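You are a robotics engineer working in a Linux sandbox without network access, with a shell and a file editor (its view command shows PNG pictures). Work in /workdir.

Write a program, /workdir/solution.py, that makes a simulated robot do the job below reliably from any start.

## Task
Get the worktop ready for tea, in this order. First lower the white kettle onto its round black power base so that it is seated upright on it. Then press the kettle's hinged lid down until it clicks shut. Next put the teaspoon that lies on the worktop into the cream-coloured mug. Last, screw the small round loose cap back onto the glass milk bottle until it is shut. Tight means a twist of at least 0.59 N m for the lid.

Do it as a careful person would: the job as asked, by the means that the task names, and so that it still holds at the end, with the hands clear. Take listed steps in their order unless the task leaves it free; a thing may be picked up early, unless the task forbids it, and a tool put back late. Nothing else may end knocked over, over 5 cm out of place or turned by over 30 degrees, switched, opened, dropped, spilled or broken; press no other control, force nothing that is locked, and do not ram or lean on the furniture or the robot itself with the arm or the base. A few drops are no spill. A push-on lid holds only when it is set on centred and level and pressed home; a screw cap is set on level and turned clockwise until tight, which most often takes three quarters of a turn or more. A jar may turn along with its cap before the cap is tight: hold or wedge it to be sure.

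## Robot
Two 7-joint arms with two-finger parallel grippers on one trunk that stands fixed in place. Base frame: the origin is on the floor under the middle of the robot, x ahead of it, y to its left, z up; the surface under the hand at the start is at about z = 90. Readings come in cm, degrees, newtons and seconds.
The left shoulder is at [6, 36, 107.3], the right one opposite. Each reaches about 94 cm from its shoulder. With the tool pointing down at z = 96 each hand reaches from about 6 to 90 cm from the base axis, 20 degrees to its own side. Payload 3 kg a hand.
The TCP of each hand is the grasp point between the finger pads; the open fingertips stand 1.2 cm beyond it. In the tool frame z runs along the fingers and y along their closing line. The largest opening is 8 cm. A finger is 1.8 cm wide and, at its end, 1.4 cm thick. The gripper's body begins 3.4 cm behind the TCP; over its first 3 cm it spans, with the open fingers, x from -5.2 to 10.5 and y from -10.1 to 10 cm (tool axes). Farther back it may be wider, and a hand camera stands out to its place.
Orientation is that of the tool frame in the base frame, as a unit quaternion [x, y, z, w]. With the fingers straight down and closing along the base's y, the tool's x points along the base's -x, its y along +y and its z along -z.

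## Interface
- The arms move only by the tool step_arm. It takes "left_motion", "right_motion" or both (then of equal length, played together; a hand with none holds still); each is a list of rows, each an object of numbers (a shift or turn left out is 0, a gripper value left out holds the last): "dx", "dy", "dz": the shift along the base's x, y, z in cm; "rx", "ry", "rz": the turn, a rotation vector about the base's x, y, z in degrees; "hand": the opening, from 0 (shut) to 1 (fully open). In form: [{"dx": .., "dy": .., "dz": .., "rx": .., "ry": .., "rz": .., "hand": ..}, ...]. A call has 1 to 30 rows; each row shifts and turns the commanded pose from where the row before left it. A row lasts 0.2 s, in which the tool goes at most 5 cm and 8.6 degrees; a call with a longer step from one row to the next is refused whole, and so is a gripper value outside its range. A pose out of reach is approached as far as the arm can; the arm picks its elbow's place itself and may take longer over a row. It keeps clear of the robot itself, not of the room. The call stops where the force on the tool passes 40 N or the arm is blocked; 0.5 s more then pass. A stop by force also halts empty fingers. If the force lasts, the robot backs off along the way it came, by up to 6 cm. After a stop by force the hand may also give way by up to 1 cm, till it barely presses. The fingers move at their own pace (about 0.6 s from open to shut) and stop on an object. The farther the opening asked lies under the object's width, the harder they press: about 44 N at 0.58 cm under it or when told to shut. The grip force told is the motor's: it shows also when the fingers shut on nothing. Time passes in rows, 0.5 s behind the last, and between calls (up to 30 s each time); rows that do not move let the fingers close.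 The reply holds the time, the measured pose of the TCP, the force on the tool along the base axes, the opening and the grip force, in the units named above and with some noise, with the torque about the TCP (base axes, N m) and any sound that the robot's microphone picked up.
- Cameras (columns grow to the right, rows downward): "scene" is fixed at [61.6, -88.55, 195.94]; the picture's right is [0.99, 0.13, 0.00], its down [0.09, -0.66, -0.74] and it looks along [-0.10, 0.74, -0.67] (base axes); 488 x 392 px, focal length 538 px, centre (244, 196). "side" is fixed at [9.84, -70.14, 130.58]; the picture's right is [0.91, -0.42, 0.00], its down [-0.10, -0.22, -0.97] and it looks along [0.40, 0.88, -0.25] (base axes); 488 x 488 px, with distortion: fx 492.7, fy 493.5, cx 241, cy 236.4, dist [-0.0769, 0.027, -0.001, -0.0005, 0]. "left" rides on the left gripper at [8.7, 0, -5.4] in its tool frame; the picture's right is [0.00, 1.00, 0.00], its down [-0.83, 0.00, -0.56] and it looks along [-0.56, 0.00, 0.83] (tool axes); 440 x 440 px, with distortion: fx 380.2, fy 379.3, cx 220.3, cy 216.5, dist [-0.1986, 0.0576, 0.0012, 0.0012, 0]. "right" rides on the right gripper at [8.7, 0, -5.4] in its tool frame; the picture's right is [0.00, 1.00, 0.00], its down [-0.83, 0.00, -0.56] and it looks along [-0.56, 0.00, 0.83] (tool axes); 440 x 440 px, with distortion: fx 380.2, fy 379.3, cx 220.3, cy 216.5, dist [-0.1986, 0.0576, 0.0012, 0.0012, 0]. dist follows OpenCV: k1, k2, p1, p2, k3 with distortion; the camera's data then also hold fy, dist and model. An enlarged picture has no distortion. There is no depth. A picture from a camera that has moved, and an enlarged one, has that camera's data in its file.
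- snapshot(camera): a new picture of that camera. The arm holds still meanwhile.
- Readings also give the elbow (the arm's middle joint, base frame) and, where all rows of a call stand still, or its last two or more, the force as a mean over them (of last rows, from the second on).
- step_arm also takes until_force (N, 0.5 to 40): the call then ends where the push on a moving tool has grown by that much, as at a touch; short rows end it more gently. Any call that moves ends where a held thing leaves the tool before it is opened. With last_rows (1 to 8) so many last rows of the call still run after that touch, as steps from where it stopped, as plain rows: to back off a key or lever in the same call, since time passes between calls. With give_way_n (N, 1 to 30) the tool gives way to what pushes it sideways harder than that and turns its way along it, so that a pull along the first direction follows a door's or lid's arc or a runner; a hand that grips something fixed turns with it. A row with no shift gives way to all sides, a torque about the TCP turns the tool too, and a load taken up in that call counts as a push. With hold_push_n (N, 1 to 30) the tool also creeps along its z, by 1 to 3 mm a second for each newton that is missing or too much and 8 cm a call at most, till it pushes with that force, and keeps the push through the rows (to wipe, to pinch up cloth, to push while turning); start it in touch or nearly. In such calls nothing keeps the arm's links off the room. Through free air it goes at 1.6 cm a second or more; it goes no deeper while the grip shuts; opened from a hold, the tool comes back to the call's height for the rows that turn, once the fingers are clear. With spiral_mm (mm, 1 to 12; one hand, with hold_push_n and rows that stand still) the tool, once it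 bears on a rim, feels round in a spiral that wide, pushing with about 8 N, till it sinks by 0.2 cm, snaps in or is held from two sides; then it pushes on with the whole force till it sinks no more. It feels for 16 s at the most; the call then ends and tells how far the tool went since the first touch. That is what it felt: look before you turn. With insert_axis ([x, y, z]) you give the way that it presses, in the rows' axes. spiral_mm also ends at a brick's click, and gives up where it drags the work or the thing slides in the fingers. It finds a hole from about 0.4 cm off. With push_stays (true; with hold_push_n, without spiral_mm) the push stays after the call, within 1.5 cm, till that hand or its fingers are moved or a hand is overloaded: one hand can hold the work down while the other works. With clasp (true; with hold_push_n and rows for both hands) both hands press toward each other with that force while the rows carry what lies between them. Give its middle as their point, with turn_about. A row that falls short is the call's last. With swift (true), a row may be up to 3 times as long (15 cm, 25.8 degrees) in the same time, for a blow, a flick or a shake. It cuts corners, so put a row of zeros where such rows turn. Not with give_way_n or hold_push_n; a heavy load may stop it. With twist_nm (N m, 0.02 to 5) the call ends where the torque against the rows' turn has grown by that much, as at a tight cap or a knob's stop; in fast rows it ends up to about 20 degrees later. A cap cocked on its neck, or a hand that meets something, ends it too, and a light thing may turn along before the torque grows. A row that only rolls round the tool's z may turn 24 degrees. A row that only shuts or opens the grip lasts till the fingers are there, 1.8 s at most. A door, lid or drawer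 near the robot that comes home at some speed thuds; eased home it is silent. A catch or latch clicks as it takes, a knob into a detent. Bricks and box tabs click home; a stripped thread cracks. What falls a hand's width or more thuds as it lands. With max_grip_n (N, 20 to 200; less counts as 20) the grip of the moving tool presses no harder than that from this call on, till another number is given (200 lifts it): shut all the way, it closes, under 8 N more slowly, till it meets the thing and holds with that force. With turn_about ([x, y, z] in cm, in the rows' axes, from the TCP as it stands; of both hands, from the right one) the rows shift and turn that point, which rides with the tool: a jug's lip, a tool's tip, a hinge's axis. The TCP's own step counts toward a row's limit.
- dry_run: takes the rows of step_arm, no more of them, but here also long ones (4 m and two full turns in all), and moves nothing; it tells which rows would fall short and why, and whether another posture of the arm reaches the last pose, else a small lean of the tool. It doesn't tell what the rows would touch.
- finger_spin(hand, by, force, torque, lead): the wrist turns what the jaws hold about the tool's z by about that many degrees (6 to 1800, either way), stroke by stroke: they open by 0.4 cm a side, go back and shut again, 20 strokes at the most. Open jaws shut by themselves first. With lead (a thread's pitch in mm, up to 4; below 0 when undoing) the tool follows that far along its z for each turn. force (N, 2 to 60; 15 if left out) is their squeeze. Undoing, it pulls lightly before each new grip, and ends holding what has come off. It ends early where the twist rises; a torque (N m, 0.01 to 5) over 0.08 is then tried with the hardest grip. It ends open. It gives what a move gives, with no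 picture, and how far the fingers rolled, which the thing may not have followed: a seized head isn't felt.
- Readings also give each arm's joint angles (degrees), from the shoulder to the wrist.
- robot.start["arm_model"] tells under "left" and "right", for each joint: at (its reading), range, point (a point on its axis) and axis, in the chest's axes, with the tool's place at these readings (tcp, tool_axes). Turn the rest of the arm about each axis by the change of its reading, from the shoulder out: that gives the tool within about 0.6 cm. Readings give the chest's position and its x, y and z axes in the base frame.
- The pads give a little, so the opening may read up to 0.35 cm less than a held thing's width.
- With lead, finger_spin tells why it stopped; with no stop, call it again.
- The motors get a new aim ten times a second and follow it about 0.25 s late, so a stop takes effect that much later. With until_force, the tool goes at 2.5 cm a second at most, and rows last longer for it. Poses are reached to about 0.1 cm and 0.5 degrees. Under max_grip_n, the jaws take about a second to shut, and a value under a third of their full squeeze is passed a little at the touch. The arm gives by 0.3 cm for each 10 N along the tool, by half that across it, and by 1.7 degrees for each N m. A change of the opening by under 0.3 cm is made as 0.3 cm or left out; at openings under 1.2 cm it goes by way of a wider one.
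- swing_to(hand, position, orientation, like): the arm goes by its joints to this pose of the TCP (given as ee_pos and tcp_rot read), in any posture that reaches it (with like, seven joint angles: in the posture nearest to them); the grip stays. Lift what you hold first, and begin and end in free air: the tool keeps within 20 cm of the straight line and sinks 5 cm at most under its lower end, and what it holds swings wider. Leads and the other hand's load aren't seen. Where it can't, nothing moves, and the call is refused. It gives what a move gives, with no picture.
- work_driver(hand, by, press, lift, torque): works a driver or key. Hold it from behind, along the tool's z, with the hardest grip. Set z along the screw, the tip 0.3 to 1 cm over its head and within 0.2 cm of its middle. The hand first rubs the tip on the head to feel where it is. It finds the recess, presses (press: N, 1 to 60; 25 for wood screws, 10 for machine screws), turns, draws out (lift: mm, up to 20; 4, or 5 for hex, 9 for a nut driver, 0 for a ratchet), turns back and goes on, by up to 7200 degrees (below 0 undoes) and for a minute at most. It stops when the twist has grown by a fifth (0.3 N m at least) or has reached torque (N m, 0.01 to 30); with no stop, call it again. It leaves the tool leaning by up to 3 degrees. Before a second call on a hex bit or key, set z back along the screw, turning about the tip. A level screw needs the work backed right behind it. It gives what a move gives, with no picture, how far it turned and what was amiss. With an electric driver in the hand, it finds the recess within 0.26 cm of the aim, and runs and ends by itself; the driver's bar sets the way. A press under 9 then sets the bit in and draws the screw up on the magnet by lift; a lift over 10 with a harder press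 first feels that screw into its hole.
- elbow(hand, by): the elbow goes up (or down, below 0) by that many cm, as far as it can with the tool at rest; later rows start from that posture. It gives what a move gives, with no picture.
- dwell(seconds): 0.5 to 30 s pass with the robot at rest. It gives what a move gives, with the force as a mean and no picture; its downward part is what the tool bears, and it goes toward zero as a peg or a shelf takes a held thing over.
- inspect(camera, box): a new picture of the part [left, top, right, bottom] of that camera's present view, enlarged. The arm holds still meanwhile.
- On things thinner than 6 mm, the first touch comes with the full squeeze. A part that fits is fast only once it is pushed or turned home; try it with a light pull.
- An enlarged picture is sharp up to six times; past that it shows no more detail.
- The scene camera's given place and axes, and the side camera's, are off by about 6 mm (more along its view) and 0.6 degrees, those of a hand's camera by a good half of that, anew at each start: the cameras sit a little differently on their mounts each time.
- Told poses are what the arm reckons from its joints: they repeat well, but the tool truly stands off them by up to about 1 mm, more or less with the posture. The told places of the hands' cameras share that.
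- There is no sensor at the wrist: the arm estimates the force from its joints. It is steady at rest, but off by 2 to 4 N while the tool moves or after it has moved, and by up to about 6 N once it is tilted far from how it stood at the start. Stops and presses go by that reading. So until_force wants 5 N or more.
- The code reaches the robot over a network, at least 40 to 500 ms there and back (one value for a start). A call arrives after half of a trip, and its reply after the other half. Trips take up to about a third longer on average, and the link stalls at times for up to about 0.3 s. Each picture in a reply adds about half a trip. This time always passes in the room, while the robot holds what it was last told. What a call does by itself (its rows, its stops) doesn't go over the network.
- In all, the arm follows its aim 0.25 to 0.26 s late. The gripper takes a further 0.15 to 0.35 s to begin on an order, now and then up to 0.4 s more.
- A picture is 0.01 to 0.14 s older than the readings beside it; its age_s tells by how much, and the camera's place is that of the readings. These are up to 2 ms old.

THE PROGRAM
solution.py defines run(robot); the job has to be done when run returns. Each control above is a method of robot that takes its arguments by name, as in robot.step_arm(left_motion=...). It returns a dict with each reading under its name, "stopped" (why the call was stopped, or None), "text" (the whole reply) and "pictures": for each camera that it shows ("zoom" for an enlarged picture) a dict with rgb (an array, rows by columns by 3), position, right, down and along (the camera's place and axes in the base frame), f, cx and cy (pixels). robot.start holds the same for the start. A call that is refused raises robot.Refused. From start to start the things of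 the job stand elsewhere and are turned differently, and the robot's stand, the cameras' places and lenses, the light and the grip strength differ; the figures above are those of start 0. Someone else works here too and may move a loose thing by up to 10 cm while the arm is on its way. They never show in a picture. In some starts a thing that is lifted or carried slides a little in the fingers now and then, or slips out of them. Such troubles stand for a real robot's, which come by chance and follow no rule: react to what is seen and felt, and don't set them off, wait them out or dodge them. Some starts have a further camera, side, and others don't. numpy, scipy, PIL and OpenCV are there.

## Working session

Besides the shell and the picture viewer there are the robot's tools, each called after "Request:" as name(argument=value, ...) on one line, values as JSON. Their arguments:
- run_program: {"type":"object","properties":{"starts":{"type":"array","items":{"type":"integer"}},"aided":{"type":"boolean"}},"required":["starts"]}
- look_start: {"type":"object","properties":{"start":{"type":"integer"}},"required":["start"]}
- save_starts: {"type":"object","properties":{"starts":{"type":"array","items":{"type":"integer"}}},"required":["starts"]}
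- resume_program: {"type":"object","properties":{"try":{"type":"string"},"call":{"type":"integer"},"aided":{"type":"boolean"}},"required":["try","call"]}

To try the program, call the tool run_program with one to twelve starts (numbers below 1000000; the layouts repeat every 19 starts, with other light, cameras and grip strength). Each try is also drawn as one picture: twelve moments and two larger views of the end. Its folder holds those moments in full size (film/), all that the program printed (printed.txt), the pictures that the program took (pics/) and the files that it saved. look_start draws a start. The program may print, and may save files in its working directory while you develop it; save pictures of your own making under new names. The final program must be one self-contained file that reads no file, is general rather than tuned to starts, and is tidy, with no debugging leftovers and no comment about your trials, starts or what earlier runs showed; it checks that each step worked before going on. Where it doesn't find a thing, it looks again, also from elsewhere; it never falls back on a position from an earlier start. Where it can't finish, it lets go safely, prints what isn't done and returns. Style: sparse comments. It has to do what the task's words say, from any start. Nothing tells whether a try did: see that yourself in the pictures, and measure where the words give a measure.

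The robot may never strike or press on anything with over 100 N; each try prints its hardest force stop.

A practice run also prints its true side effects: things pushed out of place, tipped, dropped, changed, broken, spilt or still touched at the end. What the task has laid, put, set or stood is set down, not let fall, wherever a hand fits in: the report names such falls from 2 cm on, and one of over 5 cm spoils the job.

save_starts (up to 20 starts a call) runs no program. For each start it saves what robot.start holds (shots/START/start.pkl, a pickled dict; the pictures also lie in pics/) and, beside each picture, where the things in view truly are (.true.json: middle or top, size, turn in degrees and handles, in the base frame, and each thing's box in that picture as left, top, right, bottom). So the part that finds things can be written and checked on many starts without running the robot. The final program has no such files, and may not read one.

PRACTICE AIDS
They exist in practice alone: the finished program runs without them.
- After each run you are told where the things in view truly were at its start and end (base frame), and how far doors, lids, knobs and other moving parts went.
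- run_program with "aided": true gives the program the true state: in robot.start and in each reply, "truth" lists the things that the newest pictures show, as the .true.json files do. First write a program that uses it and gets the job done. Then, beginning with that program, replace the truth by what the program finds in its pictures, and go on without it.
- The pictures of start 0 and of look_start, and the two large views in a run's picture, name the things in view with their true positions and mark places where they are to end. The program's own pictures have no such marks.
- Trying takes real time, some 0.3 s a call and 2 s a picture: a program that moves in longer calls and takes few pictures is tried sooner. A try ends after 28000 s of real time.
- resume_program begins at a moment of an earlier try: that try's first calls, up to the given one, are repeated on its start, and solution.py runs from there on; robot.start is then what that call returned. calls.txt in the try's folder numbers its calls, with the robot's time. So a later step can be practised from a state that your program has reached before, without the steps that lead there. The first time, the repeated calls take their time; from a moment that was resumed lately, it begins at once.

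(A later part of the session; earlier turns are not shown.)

```bash
cd /workdir; cat src/i_job.py
```

```text
# ---------------------------------------------------------------- the job

SEAT, CAP_REST, CAP_HOLD, TIGHT = 1.7, 18.4, 1.35, 0.59
SPOON_OPENING, SPOON_WIDTHS = 3.0, (0.08, 1.4)
CAP_OPENING, CAP_WIDTHS = 5.6, (3.9, 4.6)
CAPPING_ROOM = Solid(cylinders=[*KINDS["bottle"].solid.cylinders,
                                (0, 0, 5, 18.8, 23), (0, 0, 12, 22.5, 34), (0, 0, 8, 34, 60)])
Capping = namedtuple("Capping", "holder grasp plan move score")


def spoon_grips(along, lean, skew=0, roll=180):
    """Tool poses in the spoon's frame, with the fingertips just over the worktop."""
    height = 0.1 + 1.2 * np.cos(np.radians(lean)) + 0.9 * np.abs(np.sin(np.radians(lean)))
    return tool_pose(xyz(along, 0, height), skew, lean, roll)


class Tea(Porter):
    """The steps of the job; each may be begun anew after trouble."""

    # ------------------------------------------------------------ kettle

    def seatings(self, hand, stands, n=3000):
        """Ways of carrying the kettle onto its base; stands(yaws) gives where it starts for each final yaw."""
        seat, grasp = place(self.at["base"]) + SEAT * UP, by_handle(1500)
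        ends = upright(seat, yaw_of(self.room) + 180 + draw(-110, 110, 1500))[:, None]
        tools = (ends @ grasp.poses[:, None])[:, 0]
        plans = self.space(hand, "kettle", opening=grasp.opening).sift(
            chain(backed(tools, 8), (tools, 2)), Task(self.kinds["kettle"].solid, ends))
        if not plans:
            raise Trouble("the kettle's base is out of reach")
        index = RNG.choice([plan.index for plan in plans], n)
        yaws = yaw_of(ends[index, 0])
        starts = stands(yaws)
        swing = either_way(yaws - yaw_of(starts))
        track = self.tracks("kettle", starts, seat, swing)
        return self.carries(hand, "kettle", grasp._replace(poses=grasp.poses[index]), track, -0.004 * np.abs(swing))

    def turnings(self, hand, n=1500):
        """Ways of turning the kettle on the worktop so that it can then be carried by its handle."""
        kettle = self.at["kettle"]

        def free(poses):
            return (self.room_around("kettle", poses) > 2.5) & self.on_worktop(poses, 9)

        def stands(yaws):
            shifts = level(RNG.normal(0, 7, (4, len(yaws), 3)))
            poses = upright(place(kettle) + shifts, yaws + RNG.normal(0, 50, len(yaws)))
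            return poses[np.argmax([free(row) for row in poses], 0), np.arange(len(yaws))]

        onward = list(itertools.islice((plan for plan in self.seatings(hand, stands) if free(plan.track[0])), 30))
        if not onward:
            return []
        goals = np.resize([plan.track[0] for plan in onward], (n, 4, 4))
        swing = either_way(yaw_of(goals) - yaw_of(kettle))
        track = self.tracks("kettle", kettle, place(goals), swing)
        merit = np.resize([plan.score for plan in onward], n) - 0.008 * np.abs(swing)
        return (self.carries(hand, "kettle", by_handle(n), track, merit)
                or self.carries(hand, "kettle", by_rim(n), track, merit))

    def feel_for_seat(self, hand, name, tool):
        """Lowers the kettle onto its base; where it bears early, it feels round for the recess. Tells whether it is in."""
        heights = [self.stand(hand, name, tool)]
        if not 0.15 < heights[0] <= ASKEW:
            return -0.8 < heights[0] <= 0.15
        tools = shifted(tool, np.vstack([[0, 0, 0], 1.3 * heading(np.arange(0, 360, 60))]))

        def probe(pose):
            self.rig.move(hand, np.array([lifted(self.rig.pose(hand), 1.2), lifted(pose, 1.6)]), 0.5, ease=1)
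            return self.set_down(hand, name, pose)

        for pose in tools[1:]:
            heights.append(probe(pose))
            if heights[-1] <= 0.15:
                return True
        if np.ptp(heights) < 0.3:
            raise Trouble("the base's recess is not to be felt")
        return probe(tools[np.argmin(heights)]) < max(heights) - 0.25

    def seat_kettle(self):
        self.survey()
        if "base" not in self.stowed:
            self.locate("base")
        self.locate("kettle")
        hand = self.hands_for(place(self.at["base"]))[0]
        plans = self.seatings(hand, lambda _: self.at["kettle"])
        if not plans:
            self.carry(hand, "kettle", self.turnings(hand))
            self.locate("kettle")
            plans = self.seatings(hand, lambda _: self.at["kettle"])
        seated = self.carry(hand, "kettle", plans, self.feel_for_seat)
        self.stowed |= {"kettle", "base"}
        self.locate("kettle")
        if not seated or norm(level(place(self.at["kettle"]) - place(self.at["base"]))) > 1.5:
            raise Trouble("the kettle is not seated on its base")

    # ------------------------------------------------------------ lid

    def finger_ways(self, hand, tips, spread, lid_angle, merit=0.0):
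        """Paths that take the shut fingers' tips through rows of points in the kettle's frame; with their plans."""
        n = len(tips)
        axes = tool_pose((0, 0, 0), 180 + draw(-spread, spread, n), draw(15, 78, n), draw(0, 360, n))[:, None, :3, :3]
        paths = self.at["kettle"] @ backed(frame(tips, axes), 1.0)
        task = Task(kettle_kind(lid_angle).solid, self.at["kettle"])
        return paths, self.space(hand, "kettle", opening=0).sift(paths, task, merit, 1200, thrift=0.02)

    def lid_pushes(self, hand):
        return self.finger_ways(hand, np.tile(polyline([(13, 0, 28.6), (4, 0, 28.6)], 3), (800, 1, 1)), 100, 55)

    def lid_presses(self, hand, n=1500):
        """Presses on the knob or, where that is out of reach, on the lid beside it."""
        spots = xyz(draw(-3, 2.5, n), RNG.choice([-3.6, 3.6], n), 20.4)
        spots[::3] = apply(lid_frame(0), KNOB)
        return self.finger_ways(hand, spots[:, None] + np.outer([5, 2.5, 0], UP), 180, 0, spots[:, 2] - 0.3 * spots[:, 0])

    def shut_lid(self):
        rig, hand, shut = self.rig, self.hands_for(place(self.at["kettle"]))[0], kettle_kind(0)
        rig.grip(hand, 0)
        if self.kinds["kettle"] is KINDS["kettle"]:
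            paths, plans = self.lid_pushes(hand)
            path = paths[self.reach(hand, plans).index]
            rig.glide(hand, path, 0.5, until_force=7)
            rig.move(hand, path[0])
            if marked([self.look_at("kettle", 24)], shut.marks, self.at["kettle"], self.room) < 0.5:
                raise Trouble("the kettle's lid is still up")
            self.kinds["kettle"] = shut
        paths, plans = self.lid_presses(hand)
        path = paths[self.reach(hand, plans).index]
        pressed = rig.glide(hand, lifted(path[-1], -1), 0.3, until_force=7 if rig.clicks else 20)
        rig.move(hand, path[0])
        if not pressed:
            raise Trouble("the kettle's lid is not to be felt")

    # ------------------------------------------------------------ spoon

    def spoon_picks(self, hand, spoons, grips, merit=0.0):
        paths = chain(lifted(spoons @ grips, 11), (spoons @ grips, 3))
        task = Task(KINDS["spoon"].solid, spoons[..., None, :, :])
        return self.space(hand, "spoon", opening=SPOON_OPENING).sift(paths, task, merit)

    def spoon_drops(self, hand, held, posture=None, n=200):
        """Paths that stand the spoon in the mug, bowl first, and then leave it; with their plans."""
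        azimuth = draw(0, 360, n)
        tips = frame(place(self.at["mug"]) + 1.2 * heading(azimuth) + 0.6 * UP,
                     turn(UP, azimuth) @ turn(LEFT, draw(70, 82, n)))
        tools = tips @ frame(-SPOON_TIP) @ held
        paths = chain(lifted(tools, 12), (tools, 4), (lifted(backed(tools, 4), 5), 2))
        space = self.space(hand, "spoon", "mug", opening=SPOON_OPENING, posture=posture)
        return paths, space.sift(paths, self.task("mug"), thrift=0.015)

    def plan_spoon(self, n=600):
        """The hand, its grasp and its plans for picking the spoon up so that it can go into the mug."""
        along, lean = draw(-5, -3, n), draw(0, 45, n)
        grasp = Grasp(spoon_grips(along, lean), SPOON_OPENING, SPOON_WIDTHS)
        merit, options = -0.03 * np.abs(lean - 25) - 0.4 * np.abs(along + 3.6), []
        self.park(*HANDS)
        for hand in HANDS:
            for pick in self.spoon_picks(hand, self.at["spoon"], grasp.poses, merit)[:40:4]:
                drops = self.spoon_drops(hand, grasp.poses[pick.index], pick.posture)[1]
                options += [(pick.score + drop.score, hand, pick) for drop in drops[:1]]
        options.sort(key=lambda option: -option[0])
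        return options and (options[0][1], grasp, [pick for _, hand, pick in options if hand == options[0][1]])

    def spoon_shifts(self, n=2000):
        """The hand and its plans for laying a hemmed-in spoon where it can be gripped well."""
        spoon = self.at["spoon"]
        goals = upright(place(spoon) + level(RNG.normal(0, 12, (n, 3))), draw(0, 360, n))
        goals = goals[(self.room_around("spoon", goals) > 4) & self.on_worktop(goals, 10)]
        for hand in self.hands_for(place(spoon)):
            plans = self.spoon_picks(hand, goals, spoon_grips(-3.6, 25))[:40]
            if plans:
                ends, skew = np.resize(goals[[plan.index for plan in plans]], (n, 4, 4)), draw(-35, 35, n)
                grips = lifted(spoon_grips(draw(-2, 1.5, n), draw(-55, 55, n), skew, RNG.choice([0, 180], n)), 0.2)
                track = self.tracks("spoon", spoon, place(ends), wrap(yaw_of(ends) - yaw_of(spoon) - skew))
                plans = self.carries(hand, "spoon", Grasp(grips, 4.0, SPOON_WIDTHS), track, -0.03 * np.abs(skew))
            if plans:
                return hand, plans
        raise Trouble("there is no way to take the spoon")

    def aim_spoon(self, hand, grasp, held):
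        """Brings the spoon over the mug, seeing how it sits in the fingers; gives the path that takes it in."""
        rig = self.rig
        for _ in range(4):
            paths, plans = self.spoon_drops(hand, held)
            path = paths[self.bring(hand, "spoon", held, plans).index]
            self.check_hold(hand, "spoon", grasp)
            planned = apply(path[4] @ inv(held), SPOON_TIP)
            held, score = spoon_in_hand(rig.snapshot(hand), rig.pose(hand), held, rig.opening(hand) < 0.35)
            miss = planned - apply(path[4] @ inv(held), SPOON_TIP)
            if score > 0.12 and norm(miss) < 1.5:
                return shifted(path, miss)
            if score <= 0.12:
                break
        raise Trouble("the spoon does not sit well in the fingers")

    def spoon_is_in_mug(self):
        return any(spoon_in_mug(self.look_at("mug", distance), self.at["mug"]) > 0.2 for distance in (24, 28, 32))

    def insert_spoon(self):
        rig = self.rig
        self.locate("spoon")
        choice = self.plan_spoon()
        if not choice:
            hand, plans = self.spoon_shifts()
            self.carry(hand, "spoon", plans)
            self.locate("spoon")
            choice = self.plan_spoon()
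        if not choice:
            raise Trouble("there is no way to get the spoon into the mug")
        hand, grasp, picks = choice
        with self.holding(hand, "spoon", grasp, picks) as held:
            path = self.aim_spoon(hand, grasp, held)
            rig.move(hand, np.array([path[0], lifted(path[4], 1.5)]), 1.0, until_force=6)
            self.confirm("mug", rig.snapshot(hand))
            if self.set_down(hand, "spoon", path[4]) < -0.9:
                raise Trouble("the mug's bottom is not to be felt")
            rig.grip(hand, SPOON_OPENING)
            rig.move(hand, path[5:], 1.0, ease=2)

    def put_spoon(self):
        self.survey()
        self.locate("mug")
        if "spoon" in self.at:
            self.kinds["mug"] = KINDS["mug"]
            self.insert_spoon()
        self.kinds["mug"] = mug_kind(True)
        if not self.spoon_is_in_mug():
            raise Trouble("the spoon is not in the mug")
        self.stowed.add("spoon")

    # ------------------------------------------------------------ bottle

    def body_grips(self, hand, stands, merit):
        """Tool poses at which a hand holds the bottle's body at each of the stands, with their plans."""
        n = len(stands)
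        tools = backed(tool_pose(place(lifted(stands, draw(5, 7.5, n))), draw(0, 360, n), draw(82, 91, n), 180), 0.6)
        space, task = self.space(hand, "bottle", opening=8), Task(CAPPING_ROOM, stands[:, None])
        return tools, space.sift(chain(backed(tools, 9), (tools, 3)), task, merit, 1500)

    def cap_picks(self, hand, stand, **setting):
        grasp = Grasp(tool_pose(CAP_HOLD * UP, np.arange(0, 360, 10.0)), 6.5, CAP_WIDTHS)
        tools = self.at["cap"] @ grasp.poses
        space = self.space(hand, "cap", "bottle", opening=grasp.opening, extra=[(stand, KINDS["bottle"].solid)], **setting)
        return grasp, space.sift(chain(lifted(tools, 10), (tools, 3)), self.task("cap"), thrift=0.015)

    def twists(self, hand, stand, **setting):
        """Sweeps by which a hand can turn the cap clockwise after it has come down on the bottle, with their plans."""
        sweeps, rolls = (grid.ravel() for grid in np.meshgrid([310, 260, 160], np.arange(0, 360, 10.0)))
        heights = CAP_REST + CAP_HOLD + np.r_[5, 2.5, np.zeros(17)]
        turned = np.outer(sweeps, np.r_[0, 0, np.linspace(0, 1, 17)])
        paths = tool_pose(place(stand) + heights[:, None] * UP, rolls[:, None] - turned)
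        space = self.space(hand, "bottle", "cap", opening=CAP_OPENING, **setting)
        return sweeps, space.sift(paths, merit=0.01 * sweeps, thrift=0.01)

    def bottle_moves(self, goal, leeway=0.0, n=500):
        """The hand and its plans for carrying the bottle to a point, or within some leeway of it."""
        misses = draw(0, leeway, n)
        goals = goal + misses[:, None] * heading(draw(0, 360, n))
        for hand in self.hands_for((place(self.at["bottle"]) + goal) / 2):
            track = self.tracks("bottle", self.at["bottle"], goals, np.zeros(n))
            plans = self.carries(hand, "bottle", by_neck(n), track, -misses)
            if plans:
                break
        return hand, plans

    def cappings(self, n=1200):
        """Ways to cap the bottle: the hand that holds it, its grasp and plan, and how the bottle gets there."""
        bottle = self.at["bottle"]
        stands = upright(apply(self.room, xyz(draw(6 - DEPTH, -44, n), draw(-100, -20, n), 0)), yaw_of(bottle))
        stands = np.concatenate([stands[self.room_around("bottle", stands) > 3], np.tile(bottle, (80, 1, 1))])
        stands = stands[norm(place(stands) - place(self.at["cap"])) > 13]
        way, options = norm(place(stands) - place(bottle)), []
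        for holder in HANDS:
            tools, plans = self.body_grips(holder, stands, 3.0 * (way < 0.1) - 0.03 * way)
            best = {plan.index: plan for plan in plans[::-1]}
            options += [(holder, plan, tools[plan.index]) for plan in best.values()]
        for holder, plan, tool in sorted(options, key=lambda option: -option[1].score)[:60]:
            stand, capper = stands[plan.index], partner(holder)
            beside = self.rig.arms[holder].solve(tool[None], plan.posture[None])[0][0]
            twists = self.twists(capper, stand, beside=beside)[1]
            picks = twists and self.cap_picks(capper, stand, beside=beside, posture=twists[0].posture)[1]
            move = self.bottle_moves(place(stand)) if picks and way[plan.index] > 0.1 else None
            if picks and (not move or move[1]):
                score = plan.score + twists[0].score + picks[0].score + (move[1][0].score if move else 5)
                yield Capping(holder, Grasp(inv(stand) @ tool, 8, (6.5, 7.6)), plan, move, score)

    def screw(self, hand, sweep):
        """Turns the cap in strokes until the wrist feels it tight; tells how far it turned, and the greatest twist."""
        rig, axis = self.rig, frame(place(self.at["bottle"]))
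        twists, turned, strained = [], 0, 0

        def about_bottle(angles):
            return axis @ upright((0, 0, 0), angles) @ inv(axis) @ rig.pose(hand)

        while turned < 900 and strained < 90:
            easy = len(twists) < 4 or max(twists[-3:]) - np.median(twists[:8]) < 0.25
            step = min(15 if easy else 5, sweep - turned % sweep)
            rig.move(hand, about_bottle(-step), 1, 5 if easy else 2.5, **({"hold_push_n": 6} if easy else {}))
            turned, strained = turned + step, strained + step * (not easy)
            twists.append(rig.twist(hand))
            if twists[-1] - np.median(twists[:8]) > TIGHT + 0.25:
                break
            if turned % sweep == 0:
                rig.grip(hand, CAP_OPENING)
                rig.move(hand, about_bottle(np.linspace(0, sweep, 9)[1:]), 1, 8)
                rig.grip(hand, 0)
        if turned < 160:
            rig.move(hand, about_bottle(np.linspace(0, turned, 9)[1:]), 1, 5)
            raise Trouble("the cap sits cocked on the neck")
        return max(twists) - np.median(twists[:8])

    def cap_is_held(self, picture, cap):
        """Whether a picture shows the cap level at its pose in the fingers, or a little lower."""
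        return max(likeness([picture], KINDS["cap"], lifted(cap, -sunk), []) for sunk in np.arange(0, 0.9, 0.1)) > SURE

    def screw_cap_on(self, hand):
        """Picks the cap up, sets it on the bottle and screws it down; tells the twist that it took."""
        rig, plans = self.rig, self.twists(hand, self.at["bottle"])[1]
        if not plans:
            raise Trouble("there is no way to turn the cap")
        grasp, plans = self.cap_picks(hand, self.at["bottle"], posture=plans[0].posture)
        with self.holding(hand, "cap", grasp, plans) as held:
            held = inv(fit([rig.snapshot(hand)], KINDS["cap"], rig.pose(hand) @ inv(held), [])) @ rig.pose(hand)
            sweeps, plans = self.twists(hand, self.at["bottle"])
            sweep = sweeps[self.bring(hand, "cap", held, plans).index]
            picture, cap = rig.snapshot(hand), rig.pose(hand) @ inv(held)
            if not (self.has_hold(hand, grasp) and self.cap_is_held(picture, cap)):
                raise Trouble("the cap does not sit well in the fingers")
            tool = shifted(rig.pose(hand), place(self.confirm("bottle", picture)) + CAP_REST * UP - place(cap))
            rig.move(hand, np.array([lifted(tool, 4), lifted(tool, 2)]), 1.0, until_force=6)
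            height = self.set_down(hand, "cap", tool)
            if not -0.6 < height < 1.0:
                raise Trouble("the cap does not meet the bottle's mouth")
            if height > 0.2:
                rig.grip(hand, 5.0)
                rig.move(hand, tool, 0.3, until_force=6)
                rig.grip(hand, 0)
            twist = self.screw(hand, sweep)
            rig.grip(hand, CAP_OPENING)
            self.rise(hand)
        return twist

    def cap_bottle(self):
        rig = self.rig
        self.survey()
        self.locate("cap")
        self.locate("bottle")
        self.park(*HANDS)
        cappings = list(itertools.islice(self.cappings(), 8))
        if not cappings:
            raise Trouble("there is no place where the bottle can be capped")
        holder, grasp, plan, move, _ = max(cappings, key=lambda capping: capping.score)
        if move:
            self.carry(move[0], "bottle", move[1])
            self.park(partner(holder))
        rig.grip(holder, grasp.opening)
        self.reach(holder, [plan])
        with self.gripping(holder, "bottle", grasp):
            twist = self.screw_cap_on(partner(holder))
            self.kinds["bottle"] = bottle_kind(True)
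            self.stowed.add("cap")
        if twist < TIGHT + 0.05:
            raise Trouble("the cap is not tight")

    def return_bottle(self):
        """Puts the bottle back where it was taken from, if it had to be moved."""
        if "bottle" in self.origins:
            self.survey()
            self.locate("bottle")
            home = place(self.origins["bottle"])
            if norm(place(self.at["bottle"]) - home) > 3:
                self.park(*HANDS)
                hand, plans = self.bottle_moves(home, 2.5)
                self.carry(hand, "bottle", plans)
                self.locate("bottle")

    def stand_clear(self):
        self.park(*HANDS)


def achieved(step, attempts=8):
    for _ in range(attempts):
        try:
            step()
            return True
        except Trouble as trouble:
            print(f"{step.__name__}: {trouble}")
    return False


def run(robot):
    tea = Tea(Rig(robot))
    job = {"seat the kettle on its base": tea.seat_kettle, "shut the kettle's lid": tea.shut_lid,
           "put the teaspoon into the mug": tea.put_spoon, "screw the cap onto the bottle": tea.cap_bottle}
    tidying = {"put the bottle back": tea.return_bottle, "take the hands clear": tea.stand_clear}
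    undone = list(itertools.dropwhile(lambda words: achieved(job[words]), job))
    undone += [words for words, step in tidying.items() if not achieved(step)]
    print("Not done: " + "; ".join(undone) if undone else "All done.")
```

```bash
cd /workdir; cat src/g_kitchen.py src/e_things.py
```

```text
# ---------------------------------------------------------------- going about in the kitchen

POST = (-13, 0, 7, 0, 165)
UNSEEN = Solid([[(-DEPTH - 6, 0), (-300, 0), (0, 33)]])
SURVEY = [(-56, -18, 0), (-18, -20, 0), (-58, -50, 0), (-36, -58, 0), (-58, -80, 0)]
SURE = 0.25


def varied(plans, count):
    """The best plans whose postures differ from each other."""
    chosen = []
    for plan in plans:
        if len(chosen) < count and all(norm(plan.posture - other.posture) > 30 for other in chosen):
            chosen.append(plan)
    return chosen


class Kitchen:
    """What is known of the room and its things, and how the arms move and look about in it."""

    def __init__(self, rig):
        self.rig, self.kinds = rig, dict(KINDS)
        self.at, self.sights, self.waited, self.stowed = {}, {}, {}, set()
        pictures = [rig.snapshot(hand) for hand in HANDS]
        self.room = settle(pictures, ROOM_EDGES, find_room(pictures), [], 2.4, 60)

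    def note(self, name, pose, pictures=()):
        """Notes where a thing is, and the close pictures that show it there."""
        self.at[name], self.sights[name] = pose, list(pictures)

    def placed(self, *without):
        return [(pose, self.kinds[name].solid) for name, pose in self.at.items() if name not in without]

    def fixed(self, *without):
        return [(self.room, FURNITURE)] + self.placed(*without)

    def on_worktop(self, poses, margin):
        return place(inv(self.room) @ poses)[..., 0] > margin - DEPTH

    def task(self, name):
        return Task(self.kinds[name].solid, self.at[name])

    def space(self, hand, *without, opening=None, posture=None, beside=None, extra=()):
        """Room for a hand, some things left out; by default for the arms and fingers as they stand."""
        rig, other = self.rig, partner(hand)
        beside = rig.joints(other) if beside is None else beside
        centres, radii = rig.arms[other].balls(beside[None], np.vstack([HAND_BALLS, finger_balls(8)]))
        robot = Solid(cylinders=[POST], balls=np.c_[centres[0], radii + 0.5])
        return Space(rig.arms[hand], rig.joints(hand) if posture is None else posture,
                     [*self.fixed(*without), (np.eye(4), robot), *extra], (self.room, WORKTOP),
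                     rig.opening(hand) if opening is None else opening)

    def hands_for(self, point):
        return sorted(HANDS, key=lambda hand: norm(self.rig.arms[hand].shoulder - point))

    def reach(self, hand, plans, space=None):
        """Takes the arm to the posture of the first plan to which there is a way; gives that plan."""
        space = space or self.space(hand)
        for plan in varied(plans, 5):
            route = space.route(plan.posture)
            if route:
                self.rig.travel(hand, route)
                self.waited[hand] = place(self.rig.pose(hand))[2]
                return plan
        raise Trouble(f"there is no free way for the {hand} arm")

    def park(self, *hands):
        for hand in hands:
            postures = REST + np.outer([40, 25, 10, 0], np.eye(7)[0]) * (1 if hand == "left" else -1)
            best = postures[np.argmax(np.minimum(self.space(hand).clearance(postures), 5))]
            if np.abs(self.rig.joints(hand) - best).max() > 8:
                self.reach(hand, [Plan(0, best, 0)])

    def view(self, point, distance, extra=(), n=1000):
        """A picture of a point by the nearer hand, from a free place that is as high over it as may be."""
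        hand = self.hands_for(point)[0]
        space = self.space(hand, extra=extra)
        pitch, stretch = draw(40, 85, n), draw(0.9, 1.5, n)
        axes = turn(UP, draw(0, 360, n)) @ turn(LEFT, 90 + pitch) @ turn(UP, draw(0, 360, n))
        eyes = backed(frame(point, axes), distance * stretch)
        sight = point + np.linspace(0.3, 1, 14)[:, None, None] * (place(eyes) - point)
        merit = (0.4 * np.minimum(distance_to(space.obstacles[:len(self.at) + 2], sight).min(0), 8)
                 + 0.06 * np.minimum(pitch, 72) - 4 * np.maximum(stretch, 1.1))
        tools = eyes @ inv(self.rig.mounts[hand])
        self.reach(hand, space.sift(tools[:, None], merit=merit, tries=n, need=2.5, thrift=0.02), space)
        return self.rig.snapshot(hand)

    def survey(self):
        """Looks over the whole worktop from high up, and again from elsewhere for what is missing."""
        pictures, missing = [], [name for name in KINDS if name not in self.stowed]
        if self.at:
            self.park(*HANDS)
        for spread in (0, 6, 10):
            for point in apply(self.room, SURVEY + level(RNG.normal(0, spread, (len(SURVEY), 3)))):
                with suppress(Trouble):
                    pictures.append(self.view(point, 52, [(self.room, UNSEEN)]))
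            if not pictures:
                raise Trouble("the worktop cannot be seen")
            self.room = settle(pictures, ROOM_EDGES, self.room, [], 1.6, 60)
            chart = Chart(pictures, self.room @ frame((-37, -58, 0)), (42, 62), 4)
            for name in list(missing):
                pose, score = find(chart, self.kinds[name], self.room, self.placed(*missing))
                if score > SURE:
                    self.note(name, pose)
                    missing.remove(name)
            if not missing:
                break
        self.park(*HANDS)

    def look_at(self, name, distance):
        if name not in self.at:
            raise Trouble(f"the {name} is not to be found")
        spot, height = place(self.at[name]), self.kinds[name].keys[0][:, 2].mean()
        self.park(self.hands_for(spot + 0.5 * height * UP)[1])
        return self.view(spot + 0.5 * height * UP, distance + 0.8 * height)

    def locate(self, name):
        """Finds a thing anew from close by."""
        pictures = []
        for distance in (24, 32, 40):
            pictures.append(self.look_at(name, distance))
            chart = Chart(pictures, frame(place(self.at[name])), (20, 20), 5)
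            pose, score = find(chart, self.kinds[name], self.room, self.placed(name))
            if score > SURE:
                return self.note(name, pose, pictures)
        raise Trouble(f"the {name} is no longer where it was")

    def confirm(self, name, picture):
        """Checks in a new picture that a thing still stands in its place, and measures it once more."""
        kind, others, pictures = self.kinds[name], self.placed(name), self.sights[name] + [picture]
        pose = fit(pictures, kind, self.at[name], others)
        if likeness([picture], kind, pose, others) < SURE:
            raise Trouble(f"the {name} is no longer where it was")
        self.note(name, pose, pictures)
        return pose


# ---------------------------------------------------------------- what the things look like

ALL, NEAR, FAR = (0, 1), (1, 0), (-1, 0)


def arc(radius, z, facing=ALL, start=0, stop=360):
    """Rows (point, tangent, normal) of a level ring; it shows where the normal faces the eye."""
    radial = heading(np.arange(start, stop, np.clip(25 / radius, 5, 10)))
    return np.c_[radius * radial + z * UP, np.cross(UP, radial), facing[0] * radial + facing[1] * UP]


def stroke(corners, step=0.5):
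    points = polyline(corners, step)
    return np.c_[points, unit(np.gradient(points, axis=0)), np.zeros_like(points)]


def disc(radius, z, centre=(0, 0)):
    return np.vstack([[*centre, z] + r * radius * heading(np.arange(0, 360, step)) for r, step in ((0.5, 60), (1, 30))])


class Outline:
    """Fixed curves, and the contours of round walls (radius, z) and of tubes (x, y, z, radius)."""

    def __init__(self, curves, walls=(), tubes=()):
        self.curves = np.vstack(curves)
        self.walls = [stroke([(r, 0, z) for r, z in wall], 0.6) for wall in walls]
        self.tubes = [polyline(tube, 0.6) for tube in tubes]

    def trace(self, eye):
        """Points and tangents of the edges that an eye at this place sees."""
        points, tangents, normals = np.split(self.curves, 3, 1)
        shown = ((eye - points) * normals).sum(-1) >= 0
        parts = [(points[shown], tangents[shown])]
        for wall, side in itertools.product(self.walls, (-1, 1)):
            radius, z, slope = wall[:, 0], wall[:, 2], wall[:, 3] / wall[:, 5]
            cosine = (radius + slope * (eye[2] - z)) / norm(eye[:2])
            radial = heading(bearing(eye) + side * np.degrees(np.arccos(cosine.clip(-1, 1))))
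            shown = np.abs(cosine) < 0.95
            parts.append((level(radius[:, None] * radial, z)[shown], unit(slope[:, None] * radial + UP)[shown]))
        for tube, side in itertools.product(self.tubes, (-1, 1)):
            along, sight = unit(np.gradient(tube[:, :3], axis=0)), unit(tube[:, :3] - eye)
            across = np.cross(along, sight)
            shown = norm(across) > 0.45
            parts.append(((tube[:, :3] + side * tube[:, 3:] * unit(across))[shown], along[shown]))
        return [np.vstack(column) for column in zip(*parts)]


# A mark says how the tones at some points differ from the worktop's: their weighted sum should lie
# nearer to the second of its levels than to the first.
Mark = namedtuple("Mark", "points weights levels")
DARK, BLUE, RED, YELLOW, ROUGH = (-1, 0, 0, 0), (0, -0.5, 1, 0), (0, 1, 0, 0), (0, -1.2, -1.5, 0), (0, 0, 0, 1)
BUSY, PLAIN = (ROUGH, (0.1, 0.5)), (ROUGH, (0.6, 0.2))

# A kind of thing, in a frame at the middle of its foot. Its keys are level curves to search for.
Kind = namedtuple("Kind", "solid outline keys marks turns")


def lid_frame(angle):
    """The kettle lid's frame, at the middle of its underside, when it stands open by the angle."""
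    return frame(HINGE, turn(LEFT, angle)) @ frame(-level(HINGE))


def kettle_kind(lid_angle):
    handle = [(7.0, 17.85), (9.5, 18.1), (11.55, 17.3), (12.35, 15.7), (12.55, 7.6), (11.2, 4.8), (8.4, 3.9)]
    handle = [(x, 0, z, 1.15) for x, z in handle]
    lid, is_open = lid_frame(lid_angle), lid_angle > 45
    plate = apply(lid, np.vstack([disc(5.0, 0.3), disc(2.0, 0.5), [KNOB - 0.8 * UP]]))
    switch = [(*(r * heading(-60))[:2], 2.3, 1.5) for r in (9.3, 11.3)]
    solid = Solid(cylinders=[(0, 0, 7.9, 0, 6), (0, 0, 7.4, 6, 12), (0, 0, 6.8, 12, 19.7)],
                  balls=[*polyline(handle, 1.6), *np.c_[plate, np.full(len(plate), 1.3)], *switch, (-6.8, 0, 18.6, 1.3)])
    brim = arc(5.85, 0.1, (0, 0), 20, 340)
    curves = [np.c_[apply(lid, brim[:, :3]), brim[:, 3:6] @ lid[:3, :3].T, brim[:, 6:]], arc(7.87, 1.9, (1, 0.09))]
    curves += [arc(5.85, 19.5, ALL, 25, 140), arc(5.85, 19.5, ALL, 220, 335)] * is_open
    marks = [Mark(points, DARK, (0.25, 0.8)) for points in (polyline(handle, 1.0)[1:-1, :3], apply(lid, disc(4.5, 0.3)))]
    outline = Outline(curves, [[(7.75, 2), (7.15, 8), (6.1, 18.5)]], [handle])
    return Kind(solid, outline, [arc(5.85, 19.5 if is_open else 20.0)], marks, True)


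def mug_kind(with_spoon):
    handle = [(x, 0, z, 0.65) for x, z in ((4.3, 7.8), (5.7, 7.9), (6.8, 6.9), (7.0, 4.6), (4.3, 2.1))]
    solid = Solid(cylinders=[(0, 0, 4.0, 0, 9.6)] + [(0, 0, 5.5, 9.5, 14.5)] * with_spoon,
                  balls=polyline(handle, 1.2) + [0, 0, 0, 0.3])
    outline = Outline([arc(3.9, 9.4), arc(3.55, 9.4), arc(3.8, 0.2, NEAR)], [[(3.9, 0.8), (3.9, 9)]], [handle])
    marks = [Mark(disc(3.0, 8.5), YELLOW, (0.04, 0.12)), Mark(polyline(handle, 0.5)[2:-3, :3], YELLOW, (0, 0.06))]
    return Kind(solid, outline, [arc(3.7, 9.5)], marks, True)


def bottle_kind(capped):
    solid = Solid(cylinders=[(0, 0, 3.6, 0, 10), (0, 0, 3.0, 10, 14), (0, 0, 2.3, 14, 19.2)])
    top = [arc(2.1, 19.15), arc(1.6, 19.05), arc(2.15, 18.0, NEAR)] if capped else [arc(1.8, 18.7), arc(1.9, 17.25)]
    wall = [(3.6, 0.8), (3.62, 8.3), (3.25, 10.5), (2.62, 13), (1.9, 16.5)]
    marks = [Mark(disc(1.8, 11), (0.2, -0.5, 1, 0), (-0.02, 0.04)), Mark(arc(1.9, 18.3)[:, :3], *BUSY)]
    return Kind(solid, Outline([*top, arc(2.6, 13), arc(3.5, 0.15, NEAR)], [wall]), [arc(1.9, 18.2)], marks, False)


def cap_kind():
    marks = [Mark(disc(1.9, 1.1), BLUE, (0, 0.08)), Mark(disc(1.9, 1.1), *BUSY), Mark(arc(3.8, 0)[:, :3], *PLAIN)]
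    outline = Outline([arc(2.1, 1.1), arc(1.6, 1.05), arc(2.17, 0.02, NEAR)])
    return Kind(Solid(cylinders=[(0, 0, 2.2, 0, 1.2)]), outline, [arc(2.15, 0.8)], marks, False)


def spoon_kind():
    half = np.array([(-6.95, 0.15, 0.15), (-6.3, 0.42, 0.25), (-3, 0.3, 0.65), (0, 0.2, 1.05), (1.9, 0.15, 1.2)])
    handle = np.vstack([stroke(half * [1, side, 1], 0.45) for side in (-1, 1)])
    normals, radii = heading(np.arange(5, 360, 10)), np.array([2.15, 1.45, 0])
    bowl = np.c_[[4.8, 0, 0.9] + radii * unit(radii * normals), np.cross(UP, normals), 0 * normals]
    solid = Solid(balls=[(x, 0, 0.7, 0.7) for x in range(-6, 3)] + [(4.5, 0, 0.7, 1.5), (6, 0, 0.7, 1.1)])
    flanks = [[(-8.5, 0, 0), (-7, 1.8 * s, 0), (1, 1.8 * s, 0), (4.5, 3 * s, 0), (8.5, 0, 0)] for s in (-1, 1)]
    marks = [Mark(disc(1.1, 0.7, (4.8, 0)), *BUSY), Mark(handle[:, :3] * [1, 0, 1], *BUSY),
             Mark(np.vstack([polyline(flank, 1.0) for flank in flanks]), *PLAIN)]
    return Kind(solid, Outline([handle, bowl]), [handle, bowl], marks, True)


def slab_kind(x, y, radius, height, blueness):
    """A thing with a rounded oblong top, whose corners have their centres at x and y."""
    corners = np.array([(x, y, height), (-x, y, height), (-x, -y, height), (x, -y, height)])
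    rim = np.vstack([corner + radius * heading(np.linspace(0, 90, 6) + 90 * k) for k, corner in enumerate(corners)])
    rim = stroke(np.vstack([rim, rim[:1]]), 1.0)
    solid = Solid([[(-x - a, x + a), (-y - b, y + b), (0, height + 0.3)] for a, b in ((radius, 0), (0, radius))],
                  [(*corner[:2], radius, 0, height + 0.3) for corner in corners])
    return Kind(solid, Outline([rim]), [rim], [Mark(rim[::3, :3] * [0.92, 0.92, 1], BLUE, blueness)], False)


HINGE, KNOB = np.array([6.2, 0, 19.9]), np.array([-1.3, 0, 2.7])
SPOON_GRIP, SPOON_TIP = np.array([-3.6, 0, 0.58]), np.array([7.0, 0, 1.0])
SPOON_BOWL = np.vstack([stroke([(x, side * y, z) for x, y, z in (
    (1.6, 0.17, 1.2), (2.3, 0.3, 1.12), (2.75, 0.62, 1.0), (3.4, 1.15, 0.9), (4.4, 1.45, 0.85), (5.5, 1.35, 0.9),
    (6.5, 0.85, 1.0), (6.95, 0.15, 1.0))], 0.15) for side in (-1, 1)])
KINDS = {
    "basin": slab_kind(8.5, 10.2, 8.0, 14.2, (0.25, 0.75)),
    "scale": slab_kind(8.9, 6.3, 2.2, 1.7, (0.03, 0.09)),
    "timer": Kind(Solid(cylinders=[(0, 0, 3.3, 0, 6.2)]), Outline([arc(3.1, 5.3)]), [arc(3.1, 5.3)],
                  [Mark(disc(2.2, 5.9), RED, (0.25, 0.75))], False),
    "kettle": kettle_kind(82),
    "base": Kind(Solid(cylinders=[(0, 0, 9.1, 0, 2.4)]), Outline([arc(8.95, 2.25), arc(7.9, 1.65), arc(9.0, 0.1, NEAR)]), [arc(9.0, 1.8)],
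                 [Mark(disc(7.0, 1.7), DARK, (0.3, 0.9))], False),
    "mug": mug_kind(False),
    "bottle": bottle_kind(False),
    "cap": cap_kind(),
    "spoon": spoon_kind(),
}

# The room's frame lies on the worktop in the corner, with x toward the back wall and y toward the left one.
DEPTH = 72.6
FURNITURE = Solid([
    [(0, 50), (-300, 50), (-90, 200)], [(-300, 50), (0, 50), (-90, 200)],           # walls
    [(-33, 0), (-170, -55), (52, 200)], [(-29, 0), (-170, -55), (50, 200)],         # cupboard and its light
    [(-38, 0), (-170, -86), (56, 200)], [(-21, 0), (-62, 0), (58, 200)],            # its handles, shelf
    [(-10, 0), (-62, 0), (41, 200)], [(-3.5, 0), (-38.5, -34.5), (12, 21)],         # brackets, plug
    [(-22, 0), (-80, -46), (0, 17)], [(-52, 0), (-170, -110), (0, 16)]])            # crockery, draining rack
WORKTOP = Solid([[(-DEPTH - 1, 0), (-300, 0), (-90, 0.5)], [(-300, 0), (-300, 0), (-90, -8)]])
BRINK = Solid([[(-300, -DEPTH), (-300, 0), (-90, 200)]])
OVER_BASIN = Solid([[(-16, 16), (-18, 18), (0, 200)]])
ROOM_EDGES = Outline([stroke(ends, 2.0) for ends in (
    [(-DEPTH, -105, 0), (-DEPTH, 0, 0), (-1, 0, 0)], [(-0.5, -50, 0), (-0.5, 0, 0)], [(0, -50, 0.9), (0, 0, 0.9)],
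    [(0, 0, 1), (0, 0, 35)])])
```

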